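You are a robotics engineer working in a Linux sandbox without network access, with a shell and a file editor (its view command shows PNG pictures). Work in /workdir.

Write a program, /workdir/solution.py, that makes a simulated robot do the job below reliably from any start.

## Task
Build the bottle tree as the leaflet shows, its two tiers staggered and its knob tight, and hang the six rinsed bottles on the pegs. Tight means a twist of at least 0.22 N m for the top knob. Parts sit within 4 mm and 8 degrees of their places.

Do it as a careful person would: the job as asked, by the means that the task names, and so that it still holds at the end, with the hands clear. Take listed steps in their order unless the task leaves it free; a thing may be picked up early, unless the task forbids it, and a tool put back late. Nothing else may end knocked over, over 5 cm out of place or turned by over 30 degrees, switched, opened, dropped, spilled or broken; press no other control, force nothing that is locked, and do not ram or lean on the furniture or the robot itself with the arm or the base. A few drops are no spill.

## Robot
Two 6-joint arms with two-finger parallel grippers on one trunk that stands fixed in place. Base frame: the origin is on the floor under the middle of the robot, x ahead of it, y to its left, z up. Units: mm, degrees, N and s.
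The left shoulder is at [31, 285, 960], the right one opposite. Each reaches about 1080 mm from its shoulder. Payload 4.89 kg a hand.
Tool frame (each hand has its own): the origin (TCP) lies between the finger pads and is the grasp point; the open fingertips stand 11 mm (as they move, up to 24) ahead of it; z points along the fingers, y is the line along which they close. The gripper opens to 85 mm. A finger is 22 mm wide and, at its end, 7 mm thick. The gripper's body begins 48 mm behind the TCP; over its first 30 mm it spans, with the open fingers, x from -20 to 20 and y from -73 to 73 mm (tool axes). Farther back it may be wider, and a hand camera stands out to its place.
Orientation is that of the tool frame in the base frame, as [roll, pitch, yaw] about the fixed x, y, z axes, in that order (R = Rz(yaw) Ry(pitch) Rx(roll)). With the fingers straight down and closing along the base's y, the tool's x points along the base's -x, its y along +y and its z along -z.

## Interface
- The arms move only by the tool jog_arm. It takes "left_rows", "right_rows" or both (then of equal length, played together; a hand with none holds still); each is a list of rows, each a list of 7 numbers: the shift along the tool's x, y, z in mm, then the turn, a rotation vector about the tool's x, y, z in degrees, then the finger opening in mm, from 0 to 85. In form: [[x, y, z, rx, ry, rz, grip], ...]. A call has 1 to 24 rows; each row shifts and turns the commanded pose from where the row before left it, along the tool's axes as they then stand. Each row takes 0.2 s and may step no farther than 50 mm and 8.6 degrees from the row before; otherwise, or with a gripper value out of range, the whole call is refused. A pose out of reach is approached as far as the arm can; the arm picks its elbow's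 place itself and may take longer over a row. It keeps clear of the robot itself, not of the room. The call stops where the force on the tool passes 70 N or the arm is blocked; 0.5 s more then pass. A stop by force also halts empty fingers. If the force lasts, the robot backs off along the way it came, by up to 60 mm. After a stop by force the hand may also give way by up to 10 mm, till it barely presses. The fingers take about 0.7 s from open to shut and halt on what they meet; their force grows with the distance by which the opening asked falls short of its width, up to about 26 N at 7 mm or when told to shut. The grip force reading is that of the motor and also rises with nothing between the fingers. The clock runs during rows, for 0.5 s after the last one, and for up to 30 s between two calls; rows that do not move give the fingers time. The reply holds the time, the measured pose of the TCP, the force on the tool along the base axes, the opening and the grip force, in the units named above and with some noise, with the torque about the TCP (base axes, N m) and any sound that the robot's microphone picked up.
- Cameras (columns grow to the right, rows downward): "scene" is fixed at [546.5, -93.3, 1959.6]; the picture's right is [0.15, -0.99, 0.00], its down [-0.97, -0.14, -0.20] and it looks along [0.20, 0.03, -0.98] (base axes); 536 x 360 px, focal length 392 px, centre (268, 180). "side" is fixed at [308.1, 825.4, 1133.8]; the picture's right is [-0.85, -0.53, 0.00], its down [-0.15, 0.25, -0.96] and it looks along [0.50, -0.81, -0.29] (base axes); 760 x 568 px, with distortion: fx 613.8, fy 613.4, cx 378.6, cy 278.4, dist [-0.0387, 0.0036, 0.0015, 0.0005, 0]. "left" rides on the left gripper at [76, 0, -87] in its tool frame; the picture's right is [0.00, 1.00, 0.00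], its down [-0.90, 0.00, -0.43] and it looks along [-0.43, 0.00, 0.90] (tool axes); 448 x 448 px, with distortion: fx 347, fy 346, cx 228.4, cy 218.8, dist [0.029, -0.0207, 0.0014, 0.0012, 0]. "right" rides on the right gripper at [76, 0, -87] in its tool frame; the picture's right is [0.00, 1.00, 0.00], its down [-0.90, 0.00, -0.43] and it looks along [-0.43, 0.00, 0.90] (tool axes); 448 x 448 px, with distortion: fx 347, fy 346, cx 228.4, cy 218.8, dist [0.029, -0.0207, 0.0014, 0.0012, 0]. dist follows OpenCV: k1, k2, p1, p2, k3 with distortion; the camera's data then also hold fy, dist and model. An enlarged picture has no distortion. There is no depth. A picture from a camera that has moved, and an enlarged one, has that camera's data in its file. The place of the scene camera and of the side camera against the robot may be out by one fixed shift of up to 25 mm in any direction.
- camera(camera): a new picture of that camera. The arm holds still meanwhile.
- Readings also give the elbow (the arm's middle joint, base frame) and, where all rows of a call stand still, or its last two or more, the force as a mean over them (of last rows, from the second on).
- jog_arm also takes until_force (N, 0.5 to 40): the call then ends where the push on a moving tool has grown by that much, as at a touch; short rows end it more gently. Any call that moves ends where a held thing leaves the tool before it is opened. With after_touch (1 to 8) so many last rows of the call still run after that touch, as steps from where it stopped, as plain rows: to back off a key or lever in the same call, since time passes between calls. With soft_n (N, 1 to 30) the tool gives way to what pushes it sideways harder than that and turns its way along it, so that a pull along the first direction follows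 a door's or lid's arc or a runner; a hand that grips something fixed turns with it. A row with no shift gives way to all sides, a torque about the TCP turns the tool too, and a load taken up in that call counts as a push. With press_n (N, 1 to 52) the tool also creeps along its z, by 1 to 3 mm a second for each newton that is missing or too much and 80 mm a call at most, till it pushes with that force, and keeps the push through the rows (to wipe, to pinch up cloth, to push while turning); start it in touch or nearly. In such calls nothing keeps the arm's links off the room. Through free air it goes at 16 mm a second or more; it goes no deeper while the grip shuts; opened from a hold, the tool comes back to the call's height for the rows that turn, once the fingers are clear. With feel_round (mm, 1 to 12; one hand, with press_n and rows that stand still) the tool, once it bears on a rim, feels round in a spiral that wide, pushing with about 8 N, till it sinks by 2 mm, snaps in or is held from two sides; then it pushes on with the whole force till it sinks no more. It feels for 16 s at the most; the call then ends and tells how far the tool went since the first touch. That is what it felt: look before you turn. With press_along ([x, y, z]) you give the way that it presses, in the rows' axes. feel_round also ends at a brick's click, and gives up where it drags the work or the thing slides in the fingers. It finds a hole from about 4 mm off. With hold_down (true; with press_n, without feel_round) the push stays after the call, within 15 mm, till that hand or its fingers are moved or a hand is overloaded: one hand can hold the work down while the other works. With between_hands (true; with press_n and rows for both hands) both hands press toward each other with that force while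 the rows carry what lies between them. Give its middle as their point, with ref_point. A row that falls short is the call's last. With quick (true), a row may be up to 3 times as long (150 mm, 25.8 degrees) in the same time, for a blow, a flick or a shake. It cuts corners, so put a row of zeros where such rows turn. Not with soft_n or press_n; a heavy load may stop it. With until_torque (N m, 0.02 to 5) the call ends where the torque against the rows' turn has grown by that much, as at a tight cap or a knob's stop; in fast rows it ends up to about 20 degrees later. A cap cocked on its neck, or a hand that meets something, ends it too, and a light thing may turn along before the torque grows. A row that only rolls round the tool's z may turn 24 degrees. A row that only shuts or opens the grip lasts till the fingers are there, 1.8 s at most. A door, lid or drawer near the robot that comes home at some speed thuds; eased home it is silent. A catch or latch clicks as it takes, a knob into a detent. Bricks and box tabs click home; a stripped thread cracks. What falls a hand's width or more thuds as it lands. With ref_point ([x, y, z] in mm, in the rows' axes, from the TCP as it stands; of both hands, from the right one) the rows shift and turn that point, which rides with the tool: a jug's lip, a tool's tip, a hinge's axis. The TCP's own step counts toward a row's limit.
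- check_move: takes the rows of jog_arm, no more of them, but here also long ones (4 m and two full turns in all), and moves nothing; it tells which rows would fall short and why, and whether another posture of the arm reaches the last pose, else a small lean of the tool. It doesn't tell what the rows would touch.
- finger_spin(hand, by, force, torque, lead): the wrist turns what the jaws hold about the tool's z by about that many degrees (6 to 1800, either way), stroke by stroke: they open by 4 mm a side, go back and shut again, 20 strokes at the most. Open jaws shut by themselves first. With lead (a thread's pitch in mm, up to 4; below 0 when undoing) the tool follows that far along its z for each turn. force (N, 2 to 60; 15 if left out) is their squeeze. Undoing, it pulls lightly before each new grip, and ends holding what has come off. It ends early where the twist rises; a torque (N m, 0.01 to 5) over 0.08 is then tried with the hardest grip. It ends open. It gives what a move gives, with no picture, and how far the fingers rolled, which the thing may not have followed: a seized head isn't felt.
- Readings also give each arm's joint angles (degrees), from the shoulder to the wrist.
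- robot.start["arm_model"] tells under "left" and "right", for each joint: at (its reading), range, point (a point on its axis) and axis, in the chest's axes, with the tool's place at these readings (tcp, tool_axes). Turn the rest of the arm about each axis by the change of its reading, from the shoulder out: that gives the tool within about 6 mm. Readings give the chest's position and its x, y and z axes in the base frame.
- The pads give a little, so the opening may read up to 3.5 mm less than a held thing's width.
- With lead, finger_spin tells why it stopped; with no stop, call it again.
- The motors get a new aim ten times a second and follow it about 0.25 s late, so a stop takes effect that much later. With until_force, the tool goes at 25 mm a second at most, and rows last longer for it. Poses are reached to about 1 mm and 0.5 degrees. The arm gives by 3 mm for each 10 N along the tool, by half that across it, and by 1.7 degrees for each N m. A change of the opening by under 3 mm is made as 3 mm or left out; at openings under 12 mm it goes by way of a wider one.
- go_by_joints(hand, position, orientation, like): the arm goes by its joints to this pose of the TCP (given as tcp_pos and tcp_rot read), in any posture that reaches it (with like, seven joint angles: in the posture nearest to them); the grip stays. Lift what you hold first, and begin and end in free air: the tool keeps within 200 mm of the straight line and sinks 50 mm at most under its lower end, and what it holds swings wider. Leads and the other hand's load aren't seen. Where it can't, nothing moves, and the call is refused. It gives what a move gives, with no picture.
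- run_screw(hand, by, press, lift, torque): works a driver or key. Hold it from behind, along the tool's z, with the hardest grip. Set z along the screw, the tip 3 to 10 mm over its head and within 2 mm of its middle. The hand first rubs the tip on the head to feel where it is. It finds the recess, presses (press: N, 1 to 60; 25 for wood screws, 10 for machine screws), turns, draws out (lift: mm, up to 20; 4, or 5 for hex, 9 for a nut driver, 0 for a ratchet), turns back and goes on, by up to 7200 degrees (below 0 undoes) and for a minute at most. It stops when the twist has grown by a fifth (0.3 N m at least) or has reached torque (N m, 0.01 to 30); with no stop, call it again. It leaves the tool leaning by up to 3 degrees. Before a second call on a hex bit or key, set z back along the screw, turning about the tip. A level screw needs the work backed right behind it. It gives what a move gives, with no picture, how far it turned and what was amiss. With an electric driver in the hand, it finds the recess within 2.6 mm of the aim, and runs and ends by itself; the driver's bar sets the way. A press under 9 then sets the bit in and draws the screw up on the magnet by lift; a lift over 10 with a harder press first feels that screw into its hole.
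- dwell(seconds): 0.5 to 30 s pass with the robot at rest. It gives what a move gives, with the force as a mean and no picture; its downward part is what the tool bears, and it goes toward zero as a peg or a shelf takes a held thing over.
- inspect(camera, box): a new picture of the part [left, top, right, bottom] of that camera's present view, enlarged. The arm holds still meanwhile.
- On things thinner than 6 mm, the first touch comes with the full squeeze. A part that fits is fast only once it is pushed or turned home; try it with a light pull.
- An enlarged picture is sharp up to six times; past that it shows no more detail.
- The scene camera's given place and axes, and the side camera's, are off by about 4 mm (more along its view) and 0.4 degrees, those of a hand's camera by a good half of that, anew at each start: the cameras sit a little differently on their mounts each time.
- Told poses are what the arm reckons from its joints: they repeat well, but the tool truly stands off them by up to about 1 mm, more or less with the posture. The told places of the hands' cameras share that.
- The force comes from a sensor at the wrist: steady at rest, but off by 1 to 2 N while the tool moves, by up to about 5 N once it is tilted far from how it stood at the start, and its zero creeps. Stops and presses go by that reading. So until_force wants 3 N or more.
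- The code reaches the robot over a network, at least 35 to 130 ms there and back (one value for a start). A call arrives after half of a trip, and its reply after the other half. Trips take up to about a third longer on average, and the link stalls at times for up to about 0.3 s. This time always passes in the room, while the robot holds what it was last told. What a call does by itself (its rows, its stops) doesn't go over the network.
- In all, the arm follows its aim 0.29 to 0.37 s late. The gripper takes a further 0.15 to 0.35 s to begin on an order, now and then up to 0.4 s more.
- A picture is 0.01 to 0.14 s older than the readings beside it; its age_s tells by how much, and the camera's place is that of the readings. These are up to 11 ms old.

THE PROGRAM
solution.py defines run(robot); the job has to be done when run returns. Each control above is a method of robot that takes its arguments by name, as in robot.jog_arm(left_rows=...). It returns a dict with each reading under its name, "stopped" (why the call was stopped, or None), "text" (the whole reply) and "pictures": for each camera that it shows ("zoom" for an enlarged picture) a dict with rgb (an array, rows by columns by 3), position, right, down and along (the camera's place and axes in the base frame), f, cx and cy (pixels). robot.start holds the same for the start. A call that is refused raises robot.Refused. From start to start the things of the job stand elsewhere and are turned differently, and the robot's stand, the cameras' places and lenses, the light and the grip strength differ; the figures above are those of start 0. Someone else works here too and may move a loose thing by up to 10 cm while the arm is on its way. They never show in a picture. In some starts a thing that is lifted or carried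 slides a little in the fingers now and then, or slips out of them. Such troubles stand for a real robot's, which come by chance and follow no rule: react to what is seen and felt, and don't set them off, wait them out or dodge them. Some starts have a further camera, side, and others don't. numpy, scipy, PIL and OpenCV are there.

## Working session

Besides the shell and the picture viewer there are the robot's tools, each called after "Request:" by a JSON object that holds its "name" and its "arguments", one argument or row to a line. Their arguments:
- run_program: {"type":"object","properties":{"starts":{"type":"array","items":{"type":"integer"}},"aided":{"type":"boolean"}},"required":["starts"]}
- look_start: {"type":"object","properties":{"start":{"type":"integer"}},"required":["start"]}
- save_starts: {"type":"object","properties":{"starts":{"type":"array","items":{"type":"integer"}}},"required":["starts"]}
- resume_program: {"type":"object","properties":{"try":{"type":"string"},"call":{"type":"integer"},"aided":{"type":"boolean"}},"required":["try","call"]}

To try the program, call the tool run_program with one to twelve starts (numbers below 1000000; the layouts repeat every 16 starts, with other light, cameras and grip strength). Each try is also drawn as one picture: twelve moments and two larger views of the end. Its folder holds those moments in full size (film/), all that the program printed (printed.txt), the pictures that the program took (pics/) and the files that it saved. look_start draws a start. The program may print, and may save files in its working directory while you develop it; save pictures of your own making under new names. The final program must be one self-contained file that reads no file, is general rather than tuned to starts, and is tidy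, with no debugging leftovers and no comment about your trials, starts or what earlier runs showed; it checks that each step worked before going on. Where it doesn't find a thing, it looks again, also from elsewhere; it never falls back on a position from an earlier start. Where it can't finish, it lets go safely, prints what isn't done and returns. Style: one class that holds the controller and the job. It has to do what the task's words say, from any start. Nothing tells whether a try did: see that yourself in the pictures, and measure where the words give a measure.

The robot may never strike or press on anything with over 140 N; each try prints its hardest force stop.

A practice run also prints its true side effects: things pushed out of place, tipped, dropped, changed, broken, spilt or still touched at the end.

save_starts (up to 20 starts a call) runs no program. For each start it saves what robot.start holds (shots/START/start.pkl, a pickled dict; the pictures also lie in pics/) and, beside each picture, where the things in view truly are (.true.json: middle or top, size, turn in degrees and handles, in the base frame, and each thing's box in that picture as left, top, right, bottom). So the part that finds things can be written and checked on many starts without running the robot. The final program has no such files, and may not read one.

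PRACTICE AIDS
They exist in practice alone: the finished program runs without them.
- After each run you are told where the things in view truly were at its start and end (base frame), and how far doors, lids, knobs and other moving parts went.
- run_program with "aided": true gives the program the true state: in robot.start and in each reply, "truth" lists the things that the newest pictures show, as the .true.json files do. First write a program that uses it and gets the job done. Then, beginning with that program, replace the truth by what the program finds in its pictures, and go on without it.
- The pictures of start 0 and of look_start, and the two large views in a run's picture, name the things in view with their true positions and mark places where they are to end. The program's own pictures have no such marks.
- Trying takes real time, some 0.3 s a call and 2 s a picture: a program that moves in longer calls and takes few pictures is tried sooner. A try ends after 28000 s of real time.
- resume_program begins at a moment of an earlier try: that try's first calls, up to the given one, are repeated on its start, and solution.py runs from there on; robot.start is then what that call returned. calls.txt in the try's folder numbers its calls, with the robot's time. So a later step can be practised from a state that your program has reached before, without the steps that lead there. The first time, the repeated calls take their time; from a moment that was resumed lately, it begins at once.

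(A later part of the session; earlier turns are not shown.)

```bash
cd /workdir/dev && sed -n 420,880p main.py
```

```text
    stiffness = np.concatenate([block.spread for block in blocks]) ** -2.0
    state = np.zeros(len(stiffness))
    mounts = {id(camera): camera.error for camera in cameras}

    def moved(block):
        return pose(*state[slots[id(block)]].reshape(2, 3))

    def settle():
        for camera in cameras:
            camera.error = mounts[id(camera)] @ moved(camera)
        for shot in shots:
            shot.pose = shot.told @ shot.camera.error @ moved(shot)
        for part in bodies:
            for thing, start in part.starts:
                thing.pose = part.frame @ moved(part) @ inv(part.frame) @ start

    for reach in reaches:
        settle()
        slopes, misses = [np.zeros((0, len(state)))], [np.zeros(0)]
        for part in bodies:
            part.seen, matched = 0, 0
            for shot, thing in product(shots, part.things):
                points, normals = outline(shot, thing, [other for other in everything if other is not thing])
                if not len(points):
                    continue
                pixels, depth = project(shot, points)
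                scale = shot.f / np.median(depth)
                window = np.clip(max(reach, 2 * thing.kind.haze) * scale, 2.5, 45)
                miss, found = find_edges(shot, thing.kind.colour, pixels, normals, window)
                part.seen += len(points)
                matched += (found & (abs(miss) < max(1.2, max(0.6, thing.kind.haze) * scale))).sum()
                slant = ((pixels - shot.centre) * normals).sum(1)
                pull = np.c_[shot.f * normals, -slant] / depth[:, None] @ shot.pose[:3, :3].T
                slope = np.zeros((len(points), len(state)))
                slope[:, slots[id(part)]] = leverage(part.frame, points, pull)
                for block in (shot, shot.camera):
                    if id(block) in slots:
                        slope[:, slots[id(block)]] = -leverage(shot.pose, points, pull)
                slopes.append(slope[found] / (0.4 * window))
                misses.append(miss[found] / (0.4 * window))
            part.support = matched / max(part.seen, 1)
        slope, miss = np.concatenate(slopes), np.concatenate(misses)
        step = np.zeros(len(state))
        for _ in range(6):
            weight = 0.5 / (1 + (miss - slope @ step) ** 2) ** 2
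            normal = slope.T @ (slope * weight[:, None]) + np.diag(stiffness)
            step = np.linalg.solve(normal, slope.T @ (weight * miss) - stiffness * state)
        state += step
    settle()
    for part in bodies:
        part.shift = state[slots[id(part)]][:3]


def hole_shows(shots, knob):
    """Whether the knob's underside is dark in its middle."""
    underside, shades = transform(knob.pose, lathe((2.5, 0), (11, 0), corners=8)), []
    for shot in shots:
        red = map_coordinates(shot.rgb[..., 0], project(shot, underside)[0].T[::-1], order=1, mode="nearest")
        shades.append(np.median(red[:8]) / (np.median(red[8:]) + 1))
    return np.median(shades) < 0.72


def on_plane(shot, pixel, height):
    ray = shot.pose[:3, :3] @ np.append((pixel - shot.centre) / shot.f, 1)
    return shot.pose[:3, 3] + ray * (height - shot.pose[2, 3]) / min(ray[2], -1e-3)


def search(shot, name, table, known):
    """For each place where a thing of that name may lie, the likeliest first, guesses at its pose."""
    kind = KINDS[name]
    level = colour_level(kind.colour, shot.rgb)
    alike = [thing for thing in known if thing.kind.colour == kind.colour]
    level[cv2.dilate(silhouette(shot, alike), np.ones((5, 5))) > 0] = 0
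    scale = shot.f / norm(on_plane(shot, shot.centre, table) - shot.pose[:3, 3])
    blobs = gaussian_filter(level, kind.blob * scale) - gaussian_filter(level, 2.5 * kind.blob * scale)
    peaks = np.argwhere((blobs == maximum_filter(blobs, int(2 * kind.blob * scale) + 1)) & (blobs > 0.08))
    half, play = int((7 * kind.blob + 20) * scale), int(1.5 * kind.blob * scale) + 2
    padded = np.pad(level, half + play)
    band = np.ones((2 * int(5 * scale + 1.5) + 1,) * 2)

    def guess(seed, rest):
        height = middle_of(make_thing(name, rest))[2]
        thing = lay_thing(name, rest, on_plane(shot, seed, table + height) - height * Z)
        inside = silhouette(shot, [thing], seed - half, 2 * half + 1)
        ring = cv2.dilate(inside, band) - inside
        template = inside / max(inside.sum(), 1) - ring / max(ring.sum(), 1)
        patch = padded[seed[1]:, seed[0]:][:2 * (half + play) + 1, :2 * (half + play) + 1]
        _, score, _, best = cv2.minMaxLoc(cv2.matchTemplate(patch, template.astype(np.float32), cv2.TM_CCORR))
        thing = lay_thing(name, rest, on_plane(shot, seed + best - play, table + height) - height * Z)
        thing.score = score
        return thing

    places = []
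    for seed in sorted(peaks[:, ::-1], key=lambda peak: -blobs[peak[1], peak[0]]):
        spot = on_plane(shot, seed, table + 30)[:2]
        if len(places) < 16 and ((spot > WORK_AREA[0]) & (spot < WORK_AREA[1])).all():
            usual, *others = (sorted((guess(seed, rest) for rest in family), key=lambda thing: -thing.score)
                              for family in kind.rests)
            guesses = sum((family[:12] for family in others), usual[:1])
            places.append((max(thing.score for thing in guesses), guesses))
    return [guesses for score, guesses in sorted(places, key=lambda place: -place[0])[:10] if score > 0.15]


# ---------------------------------------------------------------- the job

class BottleTree:
    """The controller and the job. A step that fails raises RuntimeError and is tried again."""

    def __init__(self, robot):
        self.robot = robot
        self.readings = robot.start
        self.opening = dict.fromkeys(SIDE, 85.0)
        self.cameras = {}
        for name in ("scene", *SIDE):
            picture = robot.start["pictures"][name]
            carrier = self.tool(name) if name in SIDE else np.eye(4)
            self.cameras[name] = Record(
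                mount=inv(carrier) @ camera_pose(picture), error=np.eye(4), f=picture["f"],
                centre=np.array([picture["cx"], picture["cy"]]),
                size=np.array(picture["rgb"].shape[1::-1]), gain=np.ones(3),
                spread=np.repeat((2.5, 0.3) if name in SIDE else (12, 0.5), 3))
        self.table = WORK_MIDDLE[2]
        self.base = self.base_home = None
        self.mounted, self.loose = [], []
        self.layout = []  # the loose things as they lay at first
        self.bumps = []  # rods where a finger has met something
        self.held = None
        self.tight = False

    # ------------------------------------------------------------ moving

    def tool(self, hand):
        at = pose(self.readings[hand + "_tcp_pos"])
        at[:3, :3] = Rotation.from_euler("xyz", self.readings[hand + "_tcp_rot"], degrees=True).as_matrix()
        return at

    def force(self, hand):
        return np.array(self.readings[hand + "_wrist_force"])

    def follow(self, hand, path, **options):
        """Goes along poses, the first being the present one. False if the robot stopped it."""
        rows = np.c_[(*offset(path[:-1], path[1:]), np.full(len(path) - 1, self.opening[hand]))].tolist()
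        for first in range(0, len(rows), 24):
            try:
                self.readings = self.robot.jog_arm(**{hand + "_rows": rows[first:first + 24]}, **options)
            except self.robot.Refused as refusal:
                raise RuntimeError(f"a move was refused: {refusal}") from refusal
            if self.readings["stopped"]:
                return False
        return True

    def line(self, hand, target, step=40, **options):
        start = self.tool(hand)
        shift, turn = offset(start, target)
        parts = np.linspace(0, 1, int(max(norm(shift) / step, norm(turn) / 8)) + 2)[:, None]
        return self.follow(hand, start @ pose(parts * shift, parts * turn), **options)

    def settle(self, hand, target, slack=0.7):
        """Ends a move in free air at its target."""
        for _ in range(2):
            shift, turn = offset(self.tool(hand), target)
            if norm(shift) < slack and norm(turn) < slack:
                return
            self.require(self.line(hand, target))

    def grip(self, hand, opening):
        self.opening[hand] = float(opening)
        self.follow(hand, np.array([self.tool(hand)] * 2))

    def require(self, went):
        if not went:
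            raise RuntimeError(self.readings["stopped"])

    def things(self):
        return [thing for thing in (self.base, *self.mounted, *self.loose) if thing]

    def tiers(self):
        return [thing for thing in self.mounted if thing.name == "tier"]

    def arm_balls(self, hand):
        tool = self.tool(hand)
        centres = place_arm(hand, solve_arm(hand, tool)[0])[1]
        return np.r_[move_balls(tool, hand_balls(self.readings[hand + "_opening"])),
                     np.c_[centres, np.full(len(centres), ARM_RADIUS)]]

    def bulk(self, things):
        """Rods for these things and for the cradles that the bottles lay in."""
        cradles = [rod(CRADLE_TOP, 60, pose((thing.pose @ rise(135))[:3, 3] * (X + Y) + self.table * Z))
                   for thing in self.layout if thing.name == "bottle"]
        rods = [move_rods(thing.pose, thing.kind.rods) for thing in things]
        return np.concatenate([*rods, np.reshape(cradles + self.bumps, (-1, 9))])

    def obstacles(self, hand, without=()):
        things = [thing for thing in self.things() if all(thing is not other for other in without)]
        return np.r_[self.bulk(things), [rod(420, 130, self.tool(OTHER[hand]) @ rise(-380))]]

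    def clearance(self, hand, joints, balls, rods, floor):
        """Least distance from the arm, with these balls on its tool, to rods, floor and forearm."""
        tool, arm = place_arm(hand, joints)
        carried = transform(tool, balls[:, :3])
        centres = np.concatenate([carried, arm], -2)
        radii = np.r_[balls[:, 3], np.full(arm.shape[-2], ARM_RADIUS)]
        room = np.minimum(rod_distance(centres, rods), centres[..., 2] - floor) - radii
        far = balls[:, 2] > -200
        own = norm(carried[..., far, None, :] - arm[..., None, :6, :], axis=-1).min(-1)
        return np.minimum(room.min(-1), (own - balls[far, 3] - ARM_RADIUS).min(-1))

    def strain(self, hand, stations, rods, floor):
        """A cost for each choice of stations (tool poses, opening); infinite if one is barred."""
        solved = [solve_arm(hand, tools) for tools, _ in stations]
        reserve = np.min([reserve for _, reserve in solved], 0)
        cost = np.where(reserve > 0, 40 * np.exp(-np.maximum(reserve, 0) / 15), np.inf)
        for (joints, _), (_, opening) in zip(solved, stations):
            free = np.isfinite(cost)
            if free.any():
                room = self.clearance(hand, joints[free], hand_balls(opening), rods, floor)
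                cost[free] += np.where(room > 1, 15 * np.exp(-np.maximum(room, 0) / 5), np.inf)
        return cost + abs(solved[0][0][..., 4] - 90) / 60 + abs(solved[0][0][..., 5]) / 120

    def joint_path(self, hand, start, end, step, turn):
        """Joint angles from start to end, with tool poses no farther apart than step and turn."""
        shifts, turns = offset(*(place_arm(hand, np.linspace(start, end, 13))[0][part]
                                 for part in (slice(0, -1), slice(1, None))))
        count = 12.2 * max(norm(shifts, axis=1).max() / step, norm(turns, axis=1).max() / turn)
        return np.linspace(start, end, int(count) + 2)

    def travel(self, hand, target):
        """Goes to a pose by the cheapest free way over two via poses."""
        balls, rods = hand_balls(self.opening[hand]), self.obstacles(hand)
        carrying = self.held and self.held.hand == hand
        if carrying:
            balls = np.r_[balls, move_balls(self.held.hold, self.held.thing.kind.balls)]

        def vias(at, other):
            home, onward = (unit((goal - at[:3, 3]) * (X + Y)) for goal in (shoulder(hand), other[:3, 3]))
            shifts = [up * Z for up in (0, 30, 60, 100, 150, 240)]
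            shifts += [up * (Z + home) for up in (60, 150, 260)]
            shifts += [up * Z + out * onward for up, out in ((30, 60), (50, 70), (110, 70), (45, 105), (90, 105))]
            joints, reserve = solve_arm(hand, pose(shifts) @ at)
            return [joints[0], *joints[1:][reserve[1:] > 5]]

        def cost(start, end):
            if start is end:
                return 0
            path = self.joint_path(hand, start, end, 20, 6)
            room = self.clearance(hand, path, balls, rods, self.table)
            if room[1:].min() < min(0, room[0] - 1):
                return np.inf
            x, _, height = (place_arm(hand, path)[0][:, :3, 3] - self.table * Z).T
            if carrying:
                # A load is carried no higher than it needs to be, and away from the table's front.
                toll = height / 50 * (0.6 + np.maximum(self.base.pose[0, 3] - 110 - x, 0) / 60)
            else:
                toll = 2 * (height < 170)
            return 5 + (1 + 30 * np.exp(-room / 14) + toll).sum()

        firsts, lasts = vias(self.tool(hand), target), vias(target, self.tool(hand))
        leave = [cost(firsts[0], via) for via in firsts]
        arrive = [cost(via, lasts[0]) for via in lasts]
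        total, i, j = min((leave[i] + cost(firsts[i], lasts[j]) + arrive[j], i, j)
                          for i, j in product(range(len(firsts)), range(len(lasts))))
        if not np.isfinite(total):
            raise RuntimeError(f"no free way for the {hand} hand")
        for start, end in ((firsts[0], firsts[i]), (firsts[i], lasts[j]), (lasts[j], lasts[0])):
            if start is not end:
                present = solve_arm(hand, self.tool(hand))[0]
                self.require(self.follow(hand, place_arm(hand, self.joint_path(hand, present, end, 45, 8))[0]))
        shift, turn = offset(self.tool(hand), target)
        if norm(shift) > 15 or norm(turn) > 6:
            raise RuntimeError(f"the {hand} hand fell short")

    def aim(self, hand, eye, target, roll=0):
        """The tool pose that puts a hand's camera at eye, looking at target."""
        sight = unit(target - eye)
        heading = np.degrees(np.arctan2(sight[1], sight[0]))
        camera = pose(eye) @ spin(heading) @ leaning(angle(sight, -Z), 90 + roll)
        return camera @ inv(self.cameras[hand].mount)

    def park(self):
        """Both hands go where they hide nothing from the scene camera and can watch the tree."""
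        for hand in sorted(SIDE, key=lambda name: -self.tool(name)[0, 3]):
            eye = np.array([390, 400 * SIDE[hand], 1130])
            target = self.aim(hand, eye, WORK_MIDDLE + 120 * Z)
            shift, turn = offset(self.tool(hand), target)
            if norm(shift) > 15 or norm(turn) > 6:
                self.travel(hand, target)

    # ------------------------------------------------------------ looking

    def take(self, name, target=None, radius=None):
        """An undistorted picture, enlarged to a ball about the target if one is given."""
        camera = self.cameras[name]
        middle, half = camera.size / 2, camera.size / 2
        if target is not None:
            carrier = self.tool(name) if name in SIDE else np.eye(4)
            local = transform(inv(carrier @ camera.mount @ camera.error), target[None])[0]
            depth = max(local[2], 1)
            half = half * np.clip(camera.f * radius / depth / half[1], 1 / 6, 1)
            middle = np.clip(camera.centre + camera.f * local[:2] / depth, half, camera.size - half)
        box = np.round(np.r_[middle - half, middle + half]).astype(int).tolist()
        picture = self.robot.inspect(camera=name, box=box)["pictures"]["zoom"]
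        told = camera_pose(picture)
        return Record(
            camera=camera, rgb=(picture["rgb"] * camera.gain).astype(np.float32), f=picture["f"],
            centre=np.array([picture["cx"], picture["cy"]]) - 0.5, told=told, pose=told @ camera.error,
            arms=np.concatenate([self.arm_balls(hand) for hand in SIDE]),
            spread=np.repeat((0.5, 0.06) if name in SIDE else (0.2, 0.02), 3))

    def fit(self, shots, bodies, reaches=(8, 5, 3, 2, 1.2), cameras=()):
        everything = self.things() + ([self.held.thing] if self.held else [])
        fit_outlines(shots, bodies, everything, reaches, cameras)

    def tree_body(self, spread=(3, 3, 0.5, 0.1, 0.1, 0.3)):
        parts = [thing for thing in self.mounted if thing.name != "bottle"]
        return body([self.base, *parts], self.base.pose, spread, self.mounted)

    def move_tree(self, at):
        step = at @ inv(self.base.pose)
        for thing in (self.base, *self.mounted):
            thing.pose = step @ thing.pose

    def resting_body(self, thing, spread):
        return body([thing], pose(middle_of(thing)), spread)

    def lookouts(self):
        """Cameras that overlook the table: the scene camera first, then the hands, moved over it."""
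        self.park()
        yield "scene"
        for hand, x in product(SIDE, (950, 720)):
            eye = np.array([x - 330, 280 * SIDE[hand], 1280])
            self.travel(hand, self.aim(hand, eye, np.array([x, 200 * SIDE[hand], self.table])))
            yield hand
            self.park()

    def find_base(self):
        """Finds where the base stands. Gives how far that is from where it was thought to be."""
        for camera in self.lookouts():
            shot = self.take(camera)
            for thing, in search(shot, "base", self.table, []):
                found = self.resting_body(thing, (15, 15, 3, 0.1, 0.1, 0.1))
                fit_outlines([shot], [found], [], (20, 12, 8, 5))
                if found.support > 0.6:
                    if not self.base:
                        self.base, self.base_home = thing, thing.pose[:3, 3]
                    shift = thing.pose[:3, 3] - self.base.pose[:3, 3]
                    self.move_tree(pose(shift) @ self.base.pose)
                    self.park()
                    return norm(shift[:2])
        raise RuntimeError("the base is not to be seen")

    def views_of_base(self, hand):
        """Takes a hand's camera round the base. Gives whole views and close ones of the post's top."""
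        centre, rods = self.base.pose[:3, 3], self.obstacles(hand)
        home = unit((shoulder(hand) - centre) * (X + Y))
        whole, close = [self.take(hand, centre + 80 * Z, 190)], []
        for turn, slope, roll, distance, height in (
                (-60, 78, 0, 270, 130), (0, 20, 0, 350, 70), (60, 78, 0, 270, 130), (0, 58, -150, 330, 100)):
            for share in (1, 0.8, 0.6):
                sight = transform(spin(share * turn * SIDE[hand]), home[None])[0]
                eye = height * Z + distance * (np.sin(np.radians(slope)) * sight + np.cos(np.radians(slope)) * Z)
                target = self.aim(hand, centre + eye, centre + height * Z, share * roll * SIDE[hand])
                if self.strain(hand, [(target[None], 85)], rods, self.table + 105)[0] < 30:
                    self.travel(hand, target)
                    whole.append(self.take(hand))
                    close.append(self.take(hand, centre + 165 * Z, 35))
                    break
        self.park()
        return whole, close

    def fit_base(self, shots, details):
        """Fits the base and the cameras' mounts to pictures from all sides. False if they disagree."""
        cameras = list(self.cameras.values())
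        errors = [camera.error for camera in cameras]
        self.fit(shots, [self.tree_body((20, 20, 5, 0.05, 0.05, 0.1))], (35, 25, 15, 8, 4, 2), cameras)
        options = []
        for start in self.base.pose @ spin(range(-60, 60, 15)):
            self.move_tree(start)
            tree = self.tree_body((1, 1, 1, 0.05, 0.05, 8))
            self.fit(details, [tree], (4, 2, 1.2, 0.8, 0.5))
            options.append((tree.support, self.base.pose))
        self.move_tree(max(options, key=lambda option: option[0])[1])
        tree = self.tree_body((3, 3, 3, 0.05, 0.05, 3))
        self.fit(shots + details, [tree], (2, 1.2, 0.8, 0.8), cameras)
        if tree.support < 0.55:
            for camera, error in zip(cameras, errors):
                camera.error = error
        return tree.support >= 0.55

    def calibrate(self):
        """Measures the base from several sides, and with it each camera's mount and colour cast."""
        self.find_base()
        for _ in range(ATTEMPTS):
            shots, details = [self.take("scene", middle_of(self.base), 200)], []
            for hand in SIDE:
                whole, close = self.views_of_base(hand)
                shots += whole
                details += close
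            if self.find_base() < 4 and self.fit_base(shots, details):
                break
            print("The views of the base disagree, so it is measured again.")
        else:
            raise RuntimeError("the base could not be measured")
        self.table = self.base.pose[2, 3]
        for camera in self.cameras.values():
            colour = np.median(np.concatenate([shot.rgb[silhouette(shot, [self.base]) > 0]
                                               for shot in shots if shot.camera is camera]), axis=0)
            camera.gain = camera.gain * DISH_COLOUR * colour[1] / colour

    def track(self):
        """Follows the base where it has been shifted, and the tiers where they have turned."""
        self.park()
        shots = [self.take(camera, self.base.pose[:3, 3] + 90 * Z, 190) for camera in self.cameras]
        base = body([self.base], self.base.pose, (8, 8, 0.5, 0.05, 0.05, 0.3), self.mounted)
        self.fit(shots, [base], (16, 10, 6, 3, 2, 1.2))
        if base.support < 0.6:
            self.calibrate()
            return
        for tier in self.tiers():
            bottles = [thing for thing in self.mounted if thing.carrier is tier]
            turning = body([tier], tier.pose, (0.5, 0.5, 0.5, 0.1, 0.1, 8), bottles)
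            self.fit(shots, [turning], (16, 10, 6, 3, 2, 1.2))

    def missing(self, name):
        known = sum(thing.name == name for thing in self.things())
        return max(KINDS[name].count - known, 0)

    def views(self, cameras, things):
        """Pictures that are enlarged to take in these things."""
        middles = np.array([middle_of(thing) for thing in things])
        centre = (middles.min(0) + middles.max(0)) / 2
        radius = norm(middles - centre, axis=1).max() + things[0].kind.size + 20
        return [self.take(camera, centre, radius) for camera in cameras]

    def match(self, shots, guess, spread):
        """A guess at a loose thing, fitted to pictures and scored by how far they bear it out."""
        thing = make_thing(guess.name, guess.pose)
        found = self.resting_body(thing, spread)
        self.fit(shots, [found], (12, 8, 5, 3, 2))
        apart = rod_distance(middle_of(thing), self.bulk(self.things())) > 3
        thing.score = found.support * (found.seen > 15 and apart)
        if thing.name == "knob" and thing.pose[2, 2] < -0.8:
            # Upside down, the knob has nearly the same outline as upright.
            thing.score *= 1.25 if hole_shows(shots, thing) else 0.7
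        return thing

    def identify(self, camera, guesses):
        """Takes the best of the guesses as a loose thing if all cameras bear it out."""
        def best(count, things, spread):
            things = sorted((self.match(shots, thing, spread) for thing in things), key=lambda thing: -thing.score)
            return [thing for thing in things[:count] if thing.score > 0.3]

        shots = self.views([camera], guesses)
        guesses = best(40, guesses, FLAT)
        if not guesses:
            return
        shots += self.views([other for other in self.cameras if other != camera], guesses)
        for shot in shots:
            shot.spread = np.repeat((1, 0.1), 3)
        flat = best(20, guesses, FLAT)
        free = best(1, flat, FREE)
        for thing in flat:
```

```bash
cd /workdir/dev && sed -n 880,1350p main.py
```

```text
        for thing in flat:
            usual = angle(thing.pose[:3, 2], Z) - angle(thing.kind.rests[0][0, :3, 2], Z)
            thing.score += 0.15 if abs(usual) < 5 else 0.08
        found = max(flat + free, key=lambda thing: thing.score, default=None)
        if found and found.score > 0.72:
            self.loose.append(found)
            if sum(thing.name == found.name for thing in self.layout) < found.kind.count:
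                self.layout.append(make_thing(found.name, found.pose))

    def places(self, shot, name):
        """Guesses, place by place. A sleeve is as pale as the dish, so all of that is tried for it."""
        centre = self.base.pose[:3, 3]
        for guesses in search(shot, name, self.table, self.things()):
            for thing in guesses:
                if norm((middle_of(thing) - centre)[:2]) < 110:
                    thing.pose = rise(DISH_FLOOR) @ thing.pose
            yield guesses
        if name == "sleeve":
            spots = [np.array([x, y, DISH_FLOOR]) for x, y in product(range(-99, 100, 18), repeat=2)]
            on_rim = self.base.pose @ spin(range(0, 360, 8)) @ pose((81, 0, 24), 53 * Y)
            yield [make_thing(name, at) for at in on_rim] + [
                lay_thing(name, rest, centre + spot) for spot in spots if 42 < norm(spot) < 108
                for family in KINDS[name].rests for rest in family[::2]]

    def find_loose(self, camera):
        """Follows the loose things that are known and searches for the others."""
        shot = self.take(camera)
        for thing in list(self.loose):
            start, found = thing.pose, self.resting_body(thing, (3, 3, 0.3, 0.1, 0.1, 2))
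            self.fit([shot], [found], (6, 4))
            thing.pose = start
            if found.seen > 5 and (found.support < 0.75 or norm(found.shift) > 4):
                self.forget(thing)
                self.identify(camera, [thing])
        for name in ("bottle", "tier", "knob", "sleeve"):
            for guesses in self.places(shot, name) if self.missing(name) else []:
                if self.missing(name):
                    self.identify(camera, guesses)

    def forget(self, thing):
        self.loose = [other for other in self.loose if other is not thing]

    def survey(self, name):
        """Brings the loose things up to date; looks from elsewhere till one of that name is seen."""
        for camera in self.lookouts():
            self.find_loose(camera)
            if any(thing.name == name for thing in self.loose):
                self.park()
                return
        raise RuntimeError(f"no {name} is to be seen")

    # ------------------------------------------------------------ planning

    def entry_height(self, name, seat):
        """How far along its bore a part stands off its seat before it goes on."""
        if name == "bottle":
            return PEG_LENGTH + ENTRY_GAP
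        return self.table + STUD_TOP + ENTRY_GAP - seat[2, 3]

    def way_on(self, name, seat):
        """The poses through which a part goes home."""
        return seat @ rise(np.linspace(self.entry_height(name, seat), 0, 4))

    def plan(self, hand, thing, way):
        """The cheapest grasp with which a hand can take a thing and set it down along a way."""
        kind, grasps = thing.kind, thing.kind.grasps
        rods, others = self.obstacles(hand), self.obstacles(hand, [thing])
        take_turns = np.concatenate([kind.turns, *(flip @ kind.turns for flip in kind.flips)])
        take = thing.pose @ take_turns @ grasps.tools[:, None]
        taking = self.strain(hand, [(take @ rise(back), kind.opening) for back in (0, -BACK_OFF)], rods, self.table)
        taking += self.strain(hand, [(rise(up) @ take, kind.width) for up in (0, kind.lift)], others, self.table)
        stations = [(at @ kind.turns @ grasps.tools[:, None], kind.width) for at in way]
        stations += [(stations[-1][0] @ rise(back), kind.width + 14) for back in (0, -BACK_OFF / 2, -BACK_OFF)]
        putting = self.strain(hand, stations, others, self.table)
        costs = grasps.costs + taking.min(1) + putting.min(1)
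        best = costs.argmin()
        return Record(cost=costs[best], hand=hand, thing=thing, hold=inv(grasps.tools[best]),
                      grip=grasps.grips[best], width=grasps.widths[best],
                      take_turn=take_turns[taking[best].argmin()], put_turn=kind.turns[putting[best].argmin()])

    def cheapest(self, choices, way):
        """The cheapest plan for any of these pairs of a hand and a thing, if there is one."""
        plans = [self.plan(hand, thing, way) for hand, thing in choices]
        return min((plan for plan in plans if np.isfinite(plan.cost)), key=lambda plan: plan.cost, default=None)

    def best_plan(self, name, seat, hands):
        """A plan for a loose thing of that name; if it can be, with one of these hands from its side."""
        things, way = [thing for thing in self.loose if thing.name == name], self.way_on(name, seat)
        own = []
        for hand in hands:
            near = [thing for thing in things if SIDE[hand] * (middle_of(thing)[1] - seat[1, 3]) > -150]
            near.sort(key=lambda thing: norm(middle_of(thing) - shoulder(hand)))
            own += [(hand, thing) for thing in near[:2]]
        return self.cheapest(own, way) or self.cheapest(product(SIDE, things), way)

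    def free_spots(self, size):
        """The roomiest spots between the places where the things lay at first."""
        middles = [middle_of(thing) * (X + Y) + self.table * Z for thing in self.layout]
        spots = np.concatenate([np.linspace(*pair, 7) for pair in product(middles, repeat=2)])
        spots, chosen = spots[spots[:, 0] < self.base.pose[0, 3] + 40], []
        room = rod_distance(spots + 10 * Z, self.bulk(self.things()))
        while len(chosen) < 3 and room.max() > size + 10:
            chosen.append(spots[room.argmax()])
            room[norm(spots - chosen[-1], axis=1) < 80] = 0
        return chosen

    # ------------------------------------------------------------ handling

    def holds(self, hand, width):
        return abs(self.readings[hand + "_opening"] - width + 1) < 5

    def check_hold(self):
        if not self.holds(self.held.hand, self.held.width):
            raise RuntimeError(f"the {self.held.hand} hand does not hold the {self.held.thing.name}")

    def seize(self, plan):
        """Looks at a thing from close by and closes the fingers on it."""
        hand, thing = plan.hand, plan.thing
        thing.pose = thing.pose @ plan.take_turn
        self.opening[hand] = float(thing.kind.opening)
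        self.travel(hand, thing.pose @ inv(plan.hold) @ rise(-BACK_OFF))
        shot = self.take(hand, middle_of(thing), thing.kind.size + 25)
        shot.spread = shot.spread / 10
        found = self.resting_body(thing, (8, 8, 0.3, 0.3, 0.3, 6))
        self.fit([shot], [found], (10, 7, 4, 2, 1.2))
        if found.support < 0.5:
            self.forget(thing)
            raise RuntimeError(f"the {thing.name} is no longer where it was")
        grasp = thing.pose @ inv(plan.hold)
        self.settle(hand, grasp @ rise(-BACK_OFF))
        if not self.line(hand, grasp, 10, until_force=7):
            for side in (-1, 1):
                fingertip = pose((-11, side * (thing.kind.opening / 2 + 4), 14), 90 * Y)
                self.bumps.append(rod(22, 2, self.tool(hand) @ fingertip))
            self.line(hand, grasp @ rise(-BACK_OFF), 20)
            raise RuntimeError(f"the {hand} hand met something on its way to the {thing.name}")
        self.settle(hand, grasp)
        plan.hold, plan.origin, self.bumps = inv(self.tool(hand)) @ thing.pose, thing.pose, []
        self.grip(hand, plan.width - 8)

    def release(self, hand, opening):
        self.held = None
        self.grip(hand, opening)
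        self.line(hand, self.tool(hand) @ rise(-BACK_OFF), 20)

    def pick(self, plan):
        self.seize(plan)
        self.held = plan
        self.forget(plan.thing)
        self.check_hold()
        self.require(self.line(plan.hand, rise(plan.thing.kind.lift) @ self.tool(plan.hand), 20))
        self.check_hold()

    def measure_hold(self, carrier, seat):
        """Measures the held thing against what it is to go on. Gives the seat as it now stands."""
        plan, before = self.held, carrier.pose
        hand, thing = plan.hand, plan.thing
        tool = self.tool(hand)
        thing.pose = tool @ plan.hold
        shots = [self.take(hand), self.take(OTHER[hand], thing.pose[:3, 3], thing.kind.size + 45),
                 self.take("scene", thing.pose[:3, 3], 150)]
        shots[0].spread = shots[0].spread / 10
        for shot in shots[1:]:
            shot.spread = np.repeat((1, 0.1), 3)
        held = body([thing], thing.pose @ plan.grip, (3, 0.7, 4, 1, 5, 4))
        tree = self.tree_body() if carrier is self.base else body([carrier], before, (2, 2, 1, 0.5, 0.5, 2))
        for reaches in ((8, 5, 3, 2, 1.2), (30, 22, 16, 12, 8, 5, 3, 2, 1.2)):
            self.fit(shots, [held, tree], reaches)
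            if held.support > 0.6 and tree.support > 0.6:
                plan.hold = inv(tool) @ thing.pose
                return carrier.pose @ inv(before) @ seat
            held.spread = np.multiply(held.spread, 3)
        raise RuntimeError(f"the {thing.name} or its place is not seen as it should be")

    def slide(self, seat, height, step):
        """Moves the held thing along its bore to a height over its seat. Gives the height reached."""
        hand, hold = self.held.hand, self.held.hold
        for _ in range(3):
            went = self.line(hand, seat @ rise(height) @ inv(hold), step, until_force=6)
            self.check_hold()
            push = (self.force(hand) - self.held.free_force) @ seat[:3, 2]
            if went or push > 5:
                break
        return (inv(seat) @ self.tool(hand) @ hold)[2, 3]

    def feel_in(self, seat):
        """Feels round for the hole and presses the held thing in. Gives the height reached."""
        hand, tool = self.held.hand, self.tool(self.held.hand)
        down = -(inv(tool) @ seat)[:3, 2]
        self.follow(hand, np.array([tool] * 3), press_n=8, feel_round=2.5, press_along=down.tolist())
        self.check_hold()
        return (inv(seat) @ self.tool(hand) @ self.held.hold)[2, 3]

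    def put(self, carrier, seat):
        """Carries the held thing to its seat, slides it home and lets go."""
        plan = self.held
        hand, name = plan.hand, plan.thing.name
        seat = seat @ plan.put_turn
        entry = self.entry_height(name, seat)
        inside = max(entry - ENTRY_GAP - (16 if name == "bottle" else 32), 3)
        self.travel(hand, seat @ rise(entry) @ inv(plan.hold))
        for _ in range(ATTEMPTS):
            self.check_hold()
            self.settle(hand, seat @ rise(entry) @ inv(plan.hold))
            seat = self.measure_hold(carrier, seat)
            target = seat @ rise(entry) @ inv(plan.hold)
            shift, turn = offset(self.tool(hand), target)
            if norm(shift) > 4 or norm(turn) > 3:
                continue
            self.settle(hand, target)
            plan.free_force = self.force(hand)
            for height, step in ((inside, 3), (3, 10), (-1.5, 1.5)):
                reached = self.slide(seat, height, step)
                if reached > height + 3:
                    break
            if name == "knob" and reached > 2:
                reached = self.feel_in(seat)
            if reached < 3:
                self.release(hand, plan.width + 14)
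                return
            self.require(self.line(hand, seat @ rise(entry) @ inv(plan.hold), 10))
        raise RuntimeError(f"the {name} does not go on")

    def let_go(self):
        """Sets a held thing down, if it can where it was taken, and frees the hand."""
        plan = self.held
        if not plan:
            return
        hand, thing = plan.hand, plan.thing
        if self.holds(hand, plan.width):
            with suppress(RuntimeError):
                self.travel(hand, rise(thing.kind.lift) @ plan.origin @ inv(plan.hold))
            height = (self.tool(hand) @ plan.hold)[2, 3] - plan.origin[2, 3]
            self.line(hand, rise(-height - 8) @ self.tool(hand), 4, until_force=5)
            thing.pose = self.tool(hand) @ plan.hold
            self.loose.append(thing)
        self.release(hand, thing.kind.opening)

    def set_aside(self, name, seat):
        """Moves a thing that no hand can bring to its seat to where one can."""
        things, kind = [thing for thing in self.loose if thing.name == name], KINDS[name]
        for family, spot in product(kind.rests[:2], self.free_spots(kind.size)):
            for rest in sorted(family[::max(len(family) // 6, 1)], key=lambda rest: abs(rest[1, 2])):
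                moved = lay_thing(name, rest, spot)
                if self.cheapest(product(SIDE, [moved]), self.way_on(name, seat)):
                    plan = self.cheapest(product(SIDE, things), rise([kind.lift, 0]) @ moved.pose)
                    if plan:
                        self.pick(plan)
                        plan.origin = moved.pose @ plan.put_turn
                        self.let_go()
                        return
        raise RuntimeError(f"no hand can bring a {name} to its place")

    def reach_to(self, hand, peg):
        return norm((peg @ rise(190))[:3, 3] - shoulder(hand))

    def farthest(self, at, turns=(0, 60)):
        """How far the nearer arm has to reach to the farthest bottle of a tree on a base there."""
        pegs = np.concatenate([at @ rise(STACK[1][1]) @ spin(turn) @ PEGS for turn in turns])
        return max(min(self.reach_to(hand, peg) for hand in SIDE) for peg in pegs)

    def draw_near(self):
        """Draws the bare base, by its post, to a place within reach near where it stood at first."""
        start = self.base.pose
        if self.mounted or self.farthest(start) < REACH:
            return
        rim, rods = lathe((125, 10), (125, 28)), self.bulk(self.loose)
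        for step in sorted(product(range(-40, 1, 5), range(-30, 31, 10), [0]), key=norm):
            shift = (self.base_home + step - start[:3, 3]) * (X + Y)
            way = pose(np.linspace(shift / 5, shift, 5)) @ start
            if self.farthest(way[-1]) < REACH - 6 and rod_distance(transform(way, rim), rods).min() > 10:
                plan = self.cheapest(product(SIDE, [self.base]), way)
                if plan:
                    self.seize(plan)
                    self.line(plan.hand, pose(shift) @ self.tool(plan.hand), 8, until_force=35)
                    self.release(plan.hand, self.base.kind.opening)
                    self.calibrate()
                    print("The base is drawn within reach.")
                return

    def in_place(self, thing, slack=4):
        """Whether a mounted thing is seen where it is thought to be; if so, its pose is refined."""
        self.park()
        seat, kind = thing.pose, thing.kind
        shots = [self.take(camera, middle_of(thing), kind.size + 30) for camera in self.cameras]
        found = body([thing], seat, (1.5, 1.5, slack, 4, 4, 4))
        thing.kind = Record(**{**vars(kind), "groups": kind.marks})
        self.fit(shots, [found])
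        thing.kind = kind
        if found.support > 0.5 and abs(found.shift[2]) < slack and angle(seat[:3, 2], thing.pose[:3, 2]) < 8:
            return True
        thing.pose = seat
        return False

    def mount(self, name, carrier, place, hands=tuple(SIDE)):
        """Brings a loose thing to a place on its carrier, and makes sure that it is there."""
        for _ in range(ATTEMPTS):
            felt_home = False
            try:
                self.survey(name)
                self.draw_near()
                plan = self.best_plan(name, carrier.pose @ place, hands)
                if not plan:
                    self.set_aside(name, carrier.pose @ place)
                    continue
                self.pick(plan)
                self.put(carrier, carrier.pose @ place)
                felt_home = True
            except RuntimeError as trouble:
                print(f"{name}: {trouble}")
                self.let_go()
                self.track()
            thing = make_thing(name, carrier.pose @ place, carrier)
            self.mounted.append(thing)
            if self.in_place(thing):
                return thing
            self.mounted.pop()
            if felt_home:
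                self.find_loose("scene")
                if self.missing(name):
                    self.mounted.append(thing)
                    return thing
        raise RuntimeError(f"a {name} could not be put in its place")

    # ------------------------------------------------------------ the knob

    def plan_stroke(self, knob):
        """The hand, grasp and range of headings with the longest free turn about the knob."""
        headings = np.arange(-360, 361, 5)
        strokes = []
        for hand, lean, flip in product(SIDE, (0, 5, 10, 15, 20, 25), (0, 180)):
            grasp = rise(29) @ leaning(lean, flip)
            tools = pose(knob.pose[:3, 3]) @ spin(headings) @ grasp
            stations = [(tools, 54), (rise(KNOB_START - knob.pose[2, 3] + self.table - 9) @ tools, 54),
                        (tools @ rise(-30), 54)]
            rods = self.obstacles(hand)
            joints, reserve = solve_arm(hand, tools)
            free = np.isfinite(self.strain(hand, stations, rods[rods[:, 2] < knob.pose[2, 3] - 1], self.table))
            free &= (reserve > 8) & (abs(np.gradient(joints[:, 5])) < 15)
            edges = np.flatnonzero(np.diff(np.r_[False, free, False])).reshape(-1, 2)
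            for low, high in edges:
                sweep = min(headings[high - 1] - headings[low], 190)
                middle = (headings[high - 1] + headings[low]) / 2
                strokes.append(Record(hand=hand, grasp=grasp, sweep=sweep, start=middle + sweep / 2,
                                      merit=sweep - 2 * lean - flip / 20))
        strokes = [stroke for stroke in strokes if stroke.sweep >= 30]
        if not strokes:
            raise RuntimeError("no hand can turn the knob")
        return max(strokes, key=lambda stroke: stroke.merit)

    def tighten(self, knob):
        """Screws the knob down, stroke by stroke, till the twist at rest shows that it is tight."""
        stroke = self.plan_stroke(knob)
        hand, end = stroke.hand, stroke.start - stroke.sweep
        axis, turned, twists = self.base.pose[:3, 3] * (X + Y), 0.0, []

        def tools(headings, turns):
            height = np.maximum(knob.pose[2, 3] - PITCH * turns / 360, self.table + STACK[-1][1])
            return pose(axis + np.multiply.outer(height, Z)) @ spin(headings) @ stroke.grasp

        def heading():
            x, y, _ = (self.tool(hand) @ inv(stroke.grasp))[:3, 0]
            middle = stroke.start - stroke.sweep / 2
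            return (np.degrees(np.arctan2(y, x)) - middle + 180) % 360 - 180 + middle

        def swing(goal, step, **options):
            headings = np.linspace(heading(), goal, int(abs(goal - heading()) / step) + 2)
            path = tools(headings, turned + (stroke.start - headings) * self.holds(hand, knob.kind.width))
            return self.follow(hand, np.r_[[self.tool(hand)], path[1:]], **options)

        def twist():
            self.readings = self.robot.dwell(seconds=0.5)
            return self.readings[hand + "_moment"][2]

        def is_tight(idle):
            return any(felt - idle > limit for felt, limit in zip(sorted(twists)[::-1], TIGHT_TWISTS))

        self.opening[hand] = 54.0
        self.travel(hand, tools(stroke.start, 0) @ rise(-30))
        self.settle(hand, tools(stroke.start, 0) @ rise(-30))
        ready = self.line(hand, tools(stroke.start, 0), 10, until_force=7)
        bearing = False
        for _ in range(int(360 * 9 / stroke.sweep) if ready else 0):
            self.settle(hand, tools(stroke.start, turned), 1.5)
            idle = twist()
            self.grip(hand, 30)
            if not self.holds(hand, knob.kind.width):
                break
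            for _ in range(30):
                if heading() < end + 4 or is_tight(idle):
                    break
                if bearing:
                    swing(heading() - 4, 5)
                elif not swing(end, 5, until_torque=0.2):
                    # The hand swings back after such a stop, which may undo the knob a little.
                    twists, bearing = [], True
                    continue
                twists.append(twist())
                if len(twists) > 3 or not bearing:
                    bearing = max(twists[-4:]) - idle > BEARING_TWIST
            turned += stroke.start - heading()
            self.grip(hand, 54)
            if bearing and is_tight(twist()):
                self.tight = True
                break
            if not swing(stroke.start, 22, quick=True):
                break
        self.release(hand, 54)

    # ------------------------------------------------------------ the steps

    def build(self):
        """Threads sleeves and tiers on the post; the peg farthest from both arms goes on top."""
        for name, height in STACK[:-1]:
            if self.tiers():
                turn = round(offset(self.base.pose, self.tiers()[0].pose)[1][2] / 60) * 60 + 60
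            else:
                turn = min((0, 60), key=lambda turn: self.farthest(self.base.pose, [turn]))
            self.mount(name, self.base, rise(height) @ spin(turn))
            print(f"The {name} is on.")

    def fasten(self):
        """Sets the knob on its stud and screws it down on the upper tier."""
        knob = self.mount("knob", self.base, rise(KNOB_START))
        for _ in range(3):
            try:
                self.tighten(knob)
            except RuntimeError as trouble:
                print(f"knob: {trouble}")
            knob.pose = self.base.pose @ rise(STACK[-1][1])
            self.track()
            if self.tight and self.in_place(knob, 3):
                print("The knob is tight.")
                return
            self.tight, knob.pose = False, knob.pose @ rise(5)
            if not self.in_place(knob, 9):
                self.mounted.pop()
                knob = self.mount("knob", self.base, rise(KNOB_START))
        raise RuntimeError("the knob does not get tight")

    def hang(self):
        """Fills the lower tier's pegs, then the upper one's, the far pegs first."""
        places = [(tier, peg) for tier in self.tiers()
                  for peg in sorted(PEGS, key=lambda at: -(tier.pose @ at)[0, 3])]
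        for count, (tier, peg) in enumerate(places):
            bias = [np.subtract(*(self.reach_to(hand, each.pose @ at) ** 8 for hand in SIDE))
                    for each, at in places[count:]]
            on_left = sum(middle_of(thing)[1] > self.base.pose[1, 3]
                          for thing in self.loose if thing.name == "bottle")
            self.mount("bottle", tier, peg, ["left" if sorted(bias).index(bias[0]) < on_left else "right"])
            print(f"Bottle {count + 1} hangs.")

    def run(self):
        try:
            self.calibrate()
            self.build()
            self.fasten()
            self.hang()
            print("The bottle tree is built and holds the six bottles.")
        except RuntimeError as trouble:
            print(f"Stopped: {trouble}.")
            with suppress(RuntimeError):
                self.let_go()
                self.park()
            hung = sum(thing.name == "bottle" for thing in self.mounted)
            print(f"Not done: {len(STACK) - len(self.mounted) + hung} parts are not on the post, the knob is "
                  f"{'' if self.tight else 'not '}tight, {KINDS['bottle'].count - hung} bottles do not hang.")


def run(robot):
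    BottleTree(robot).run()
```

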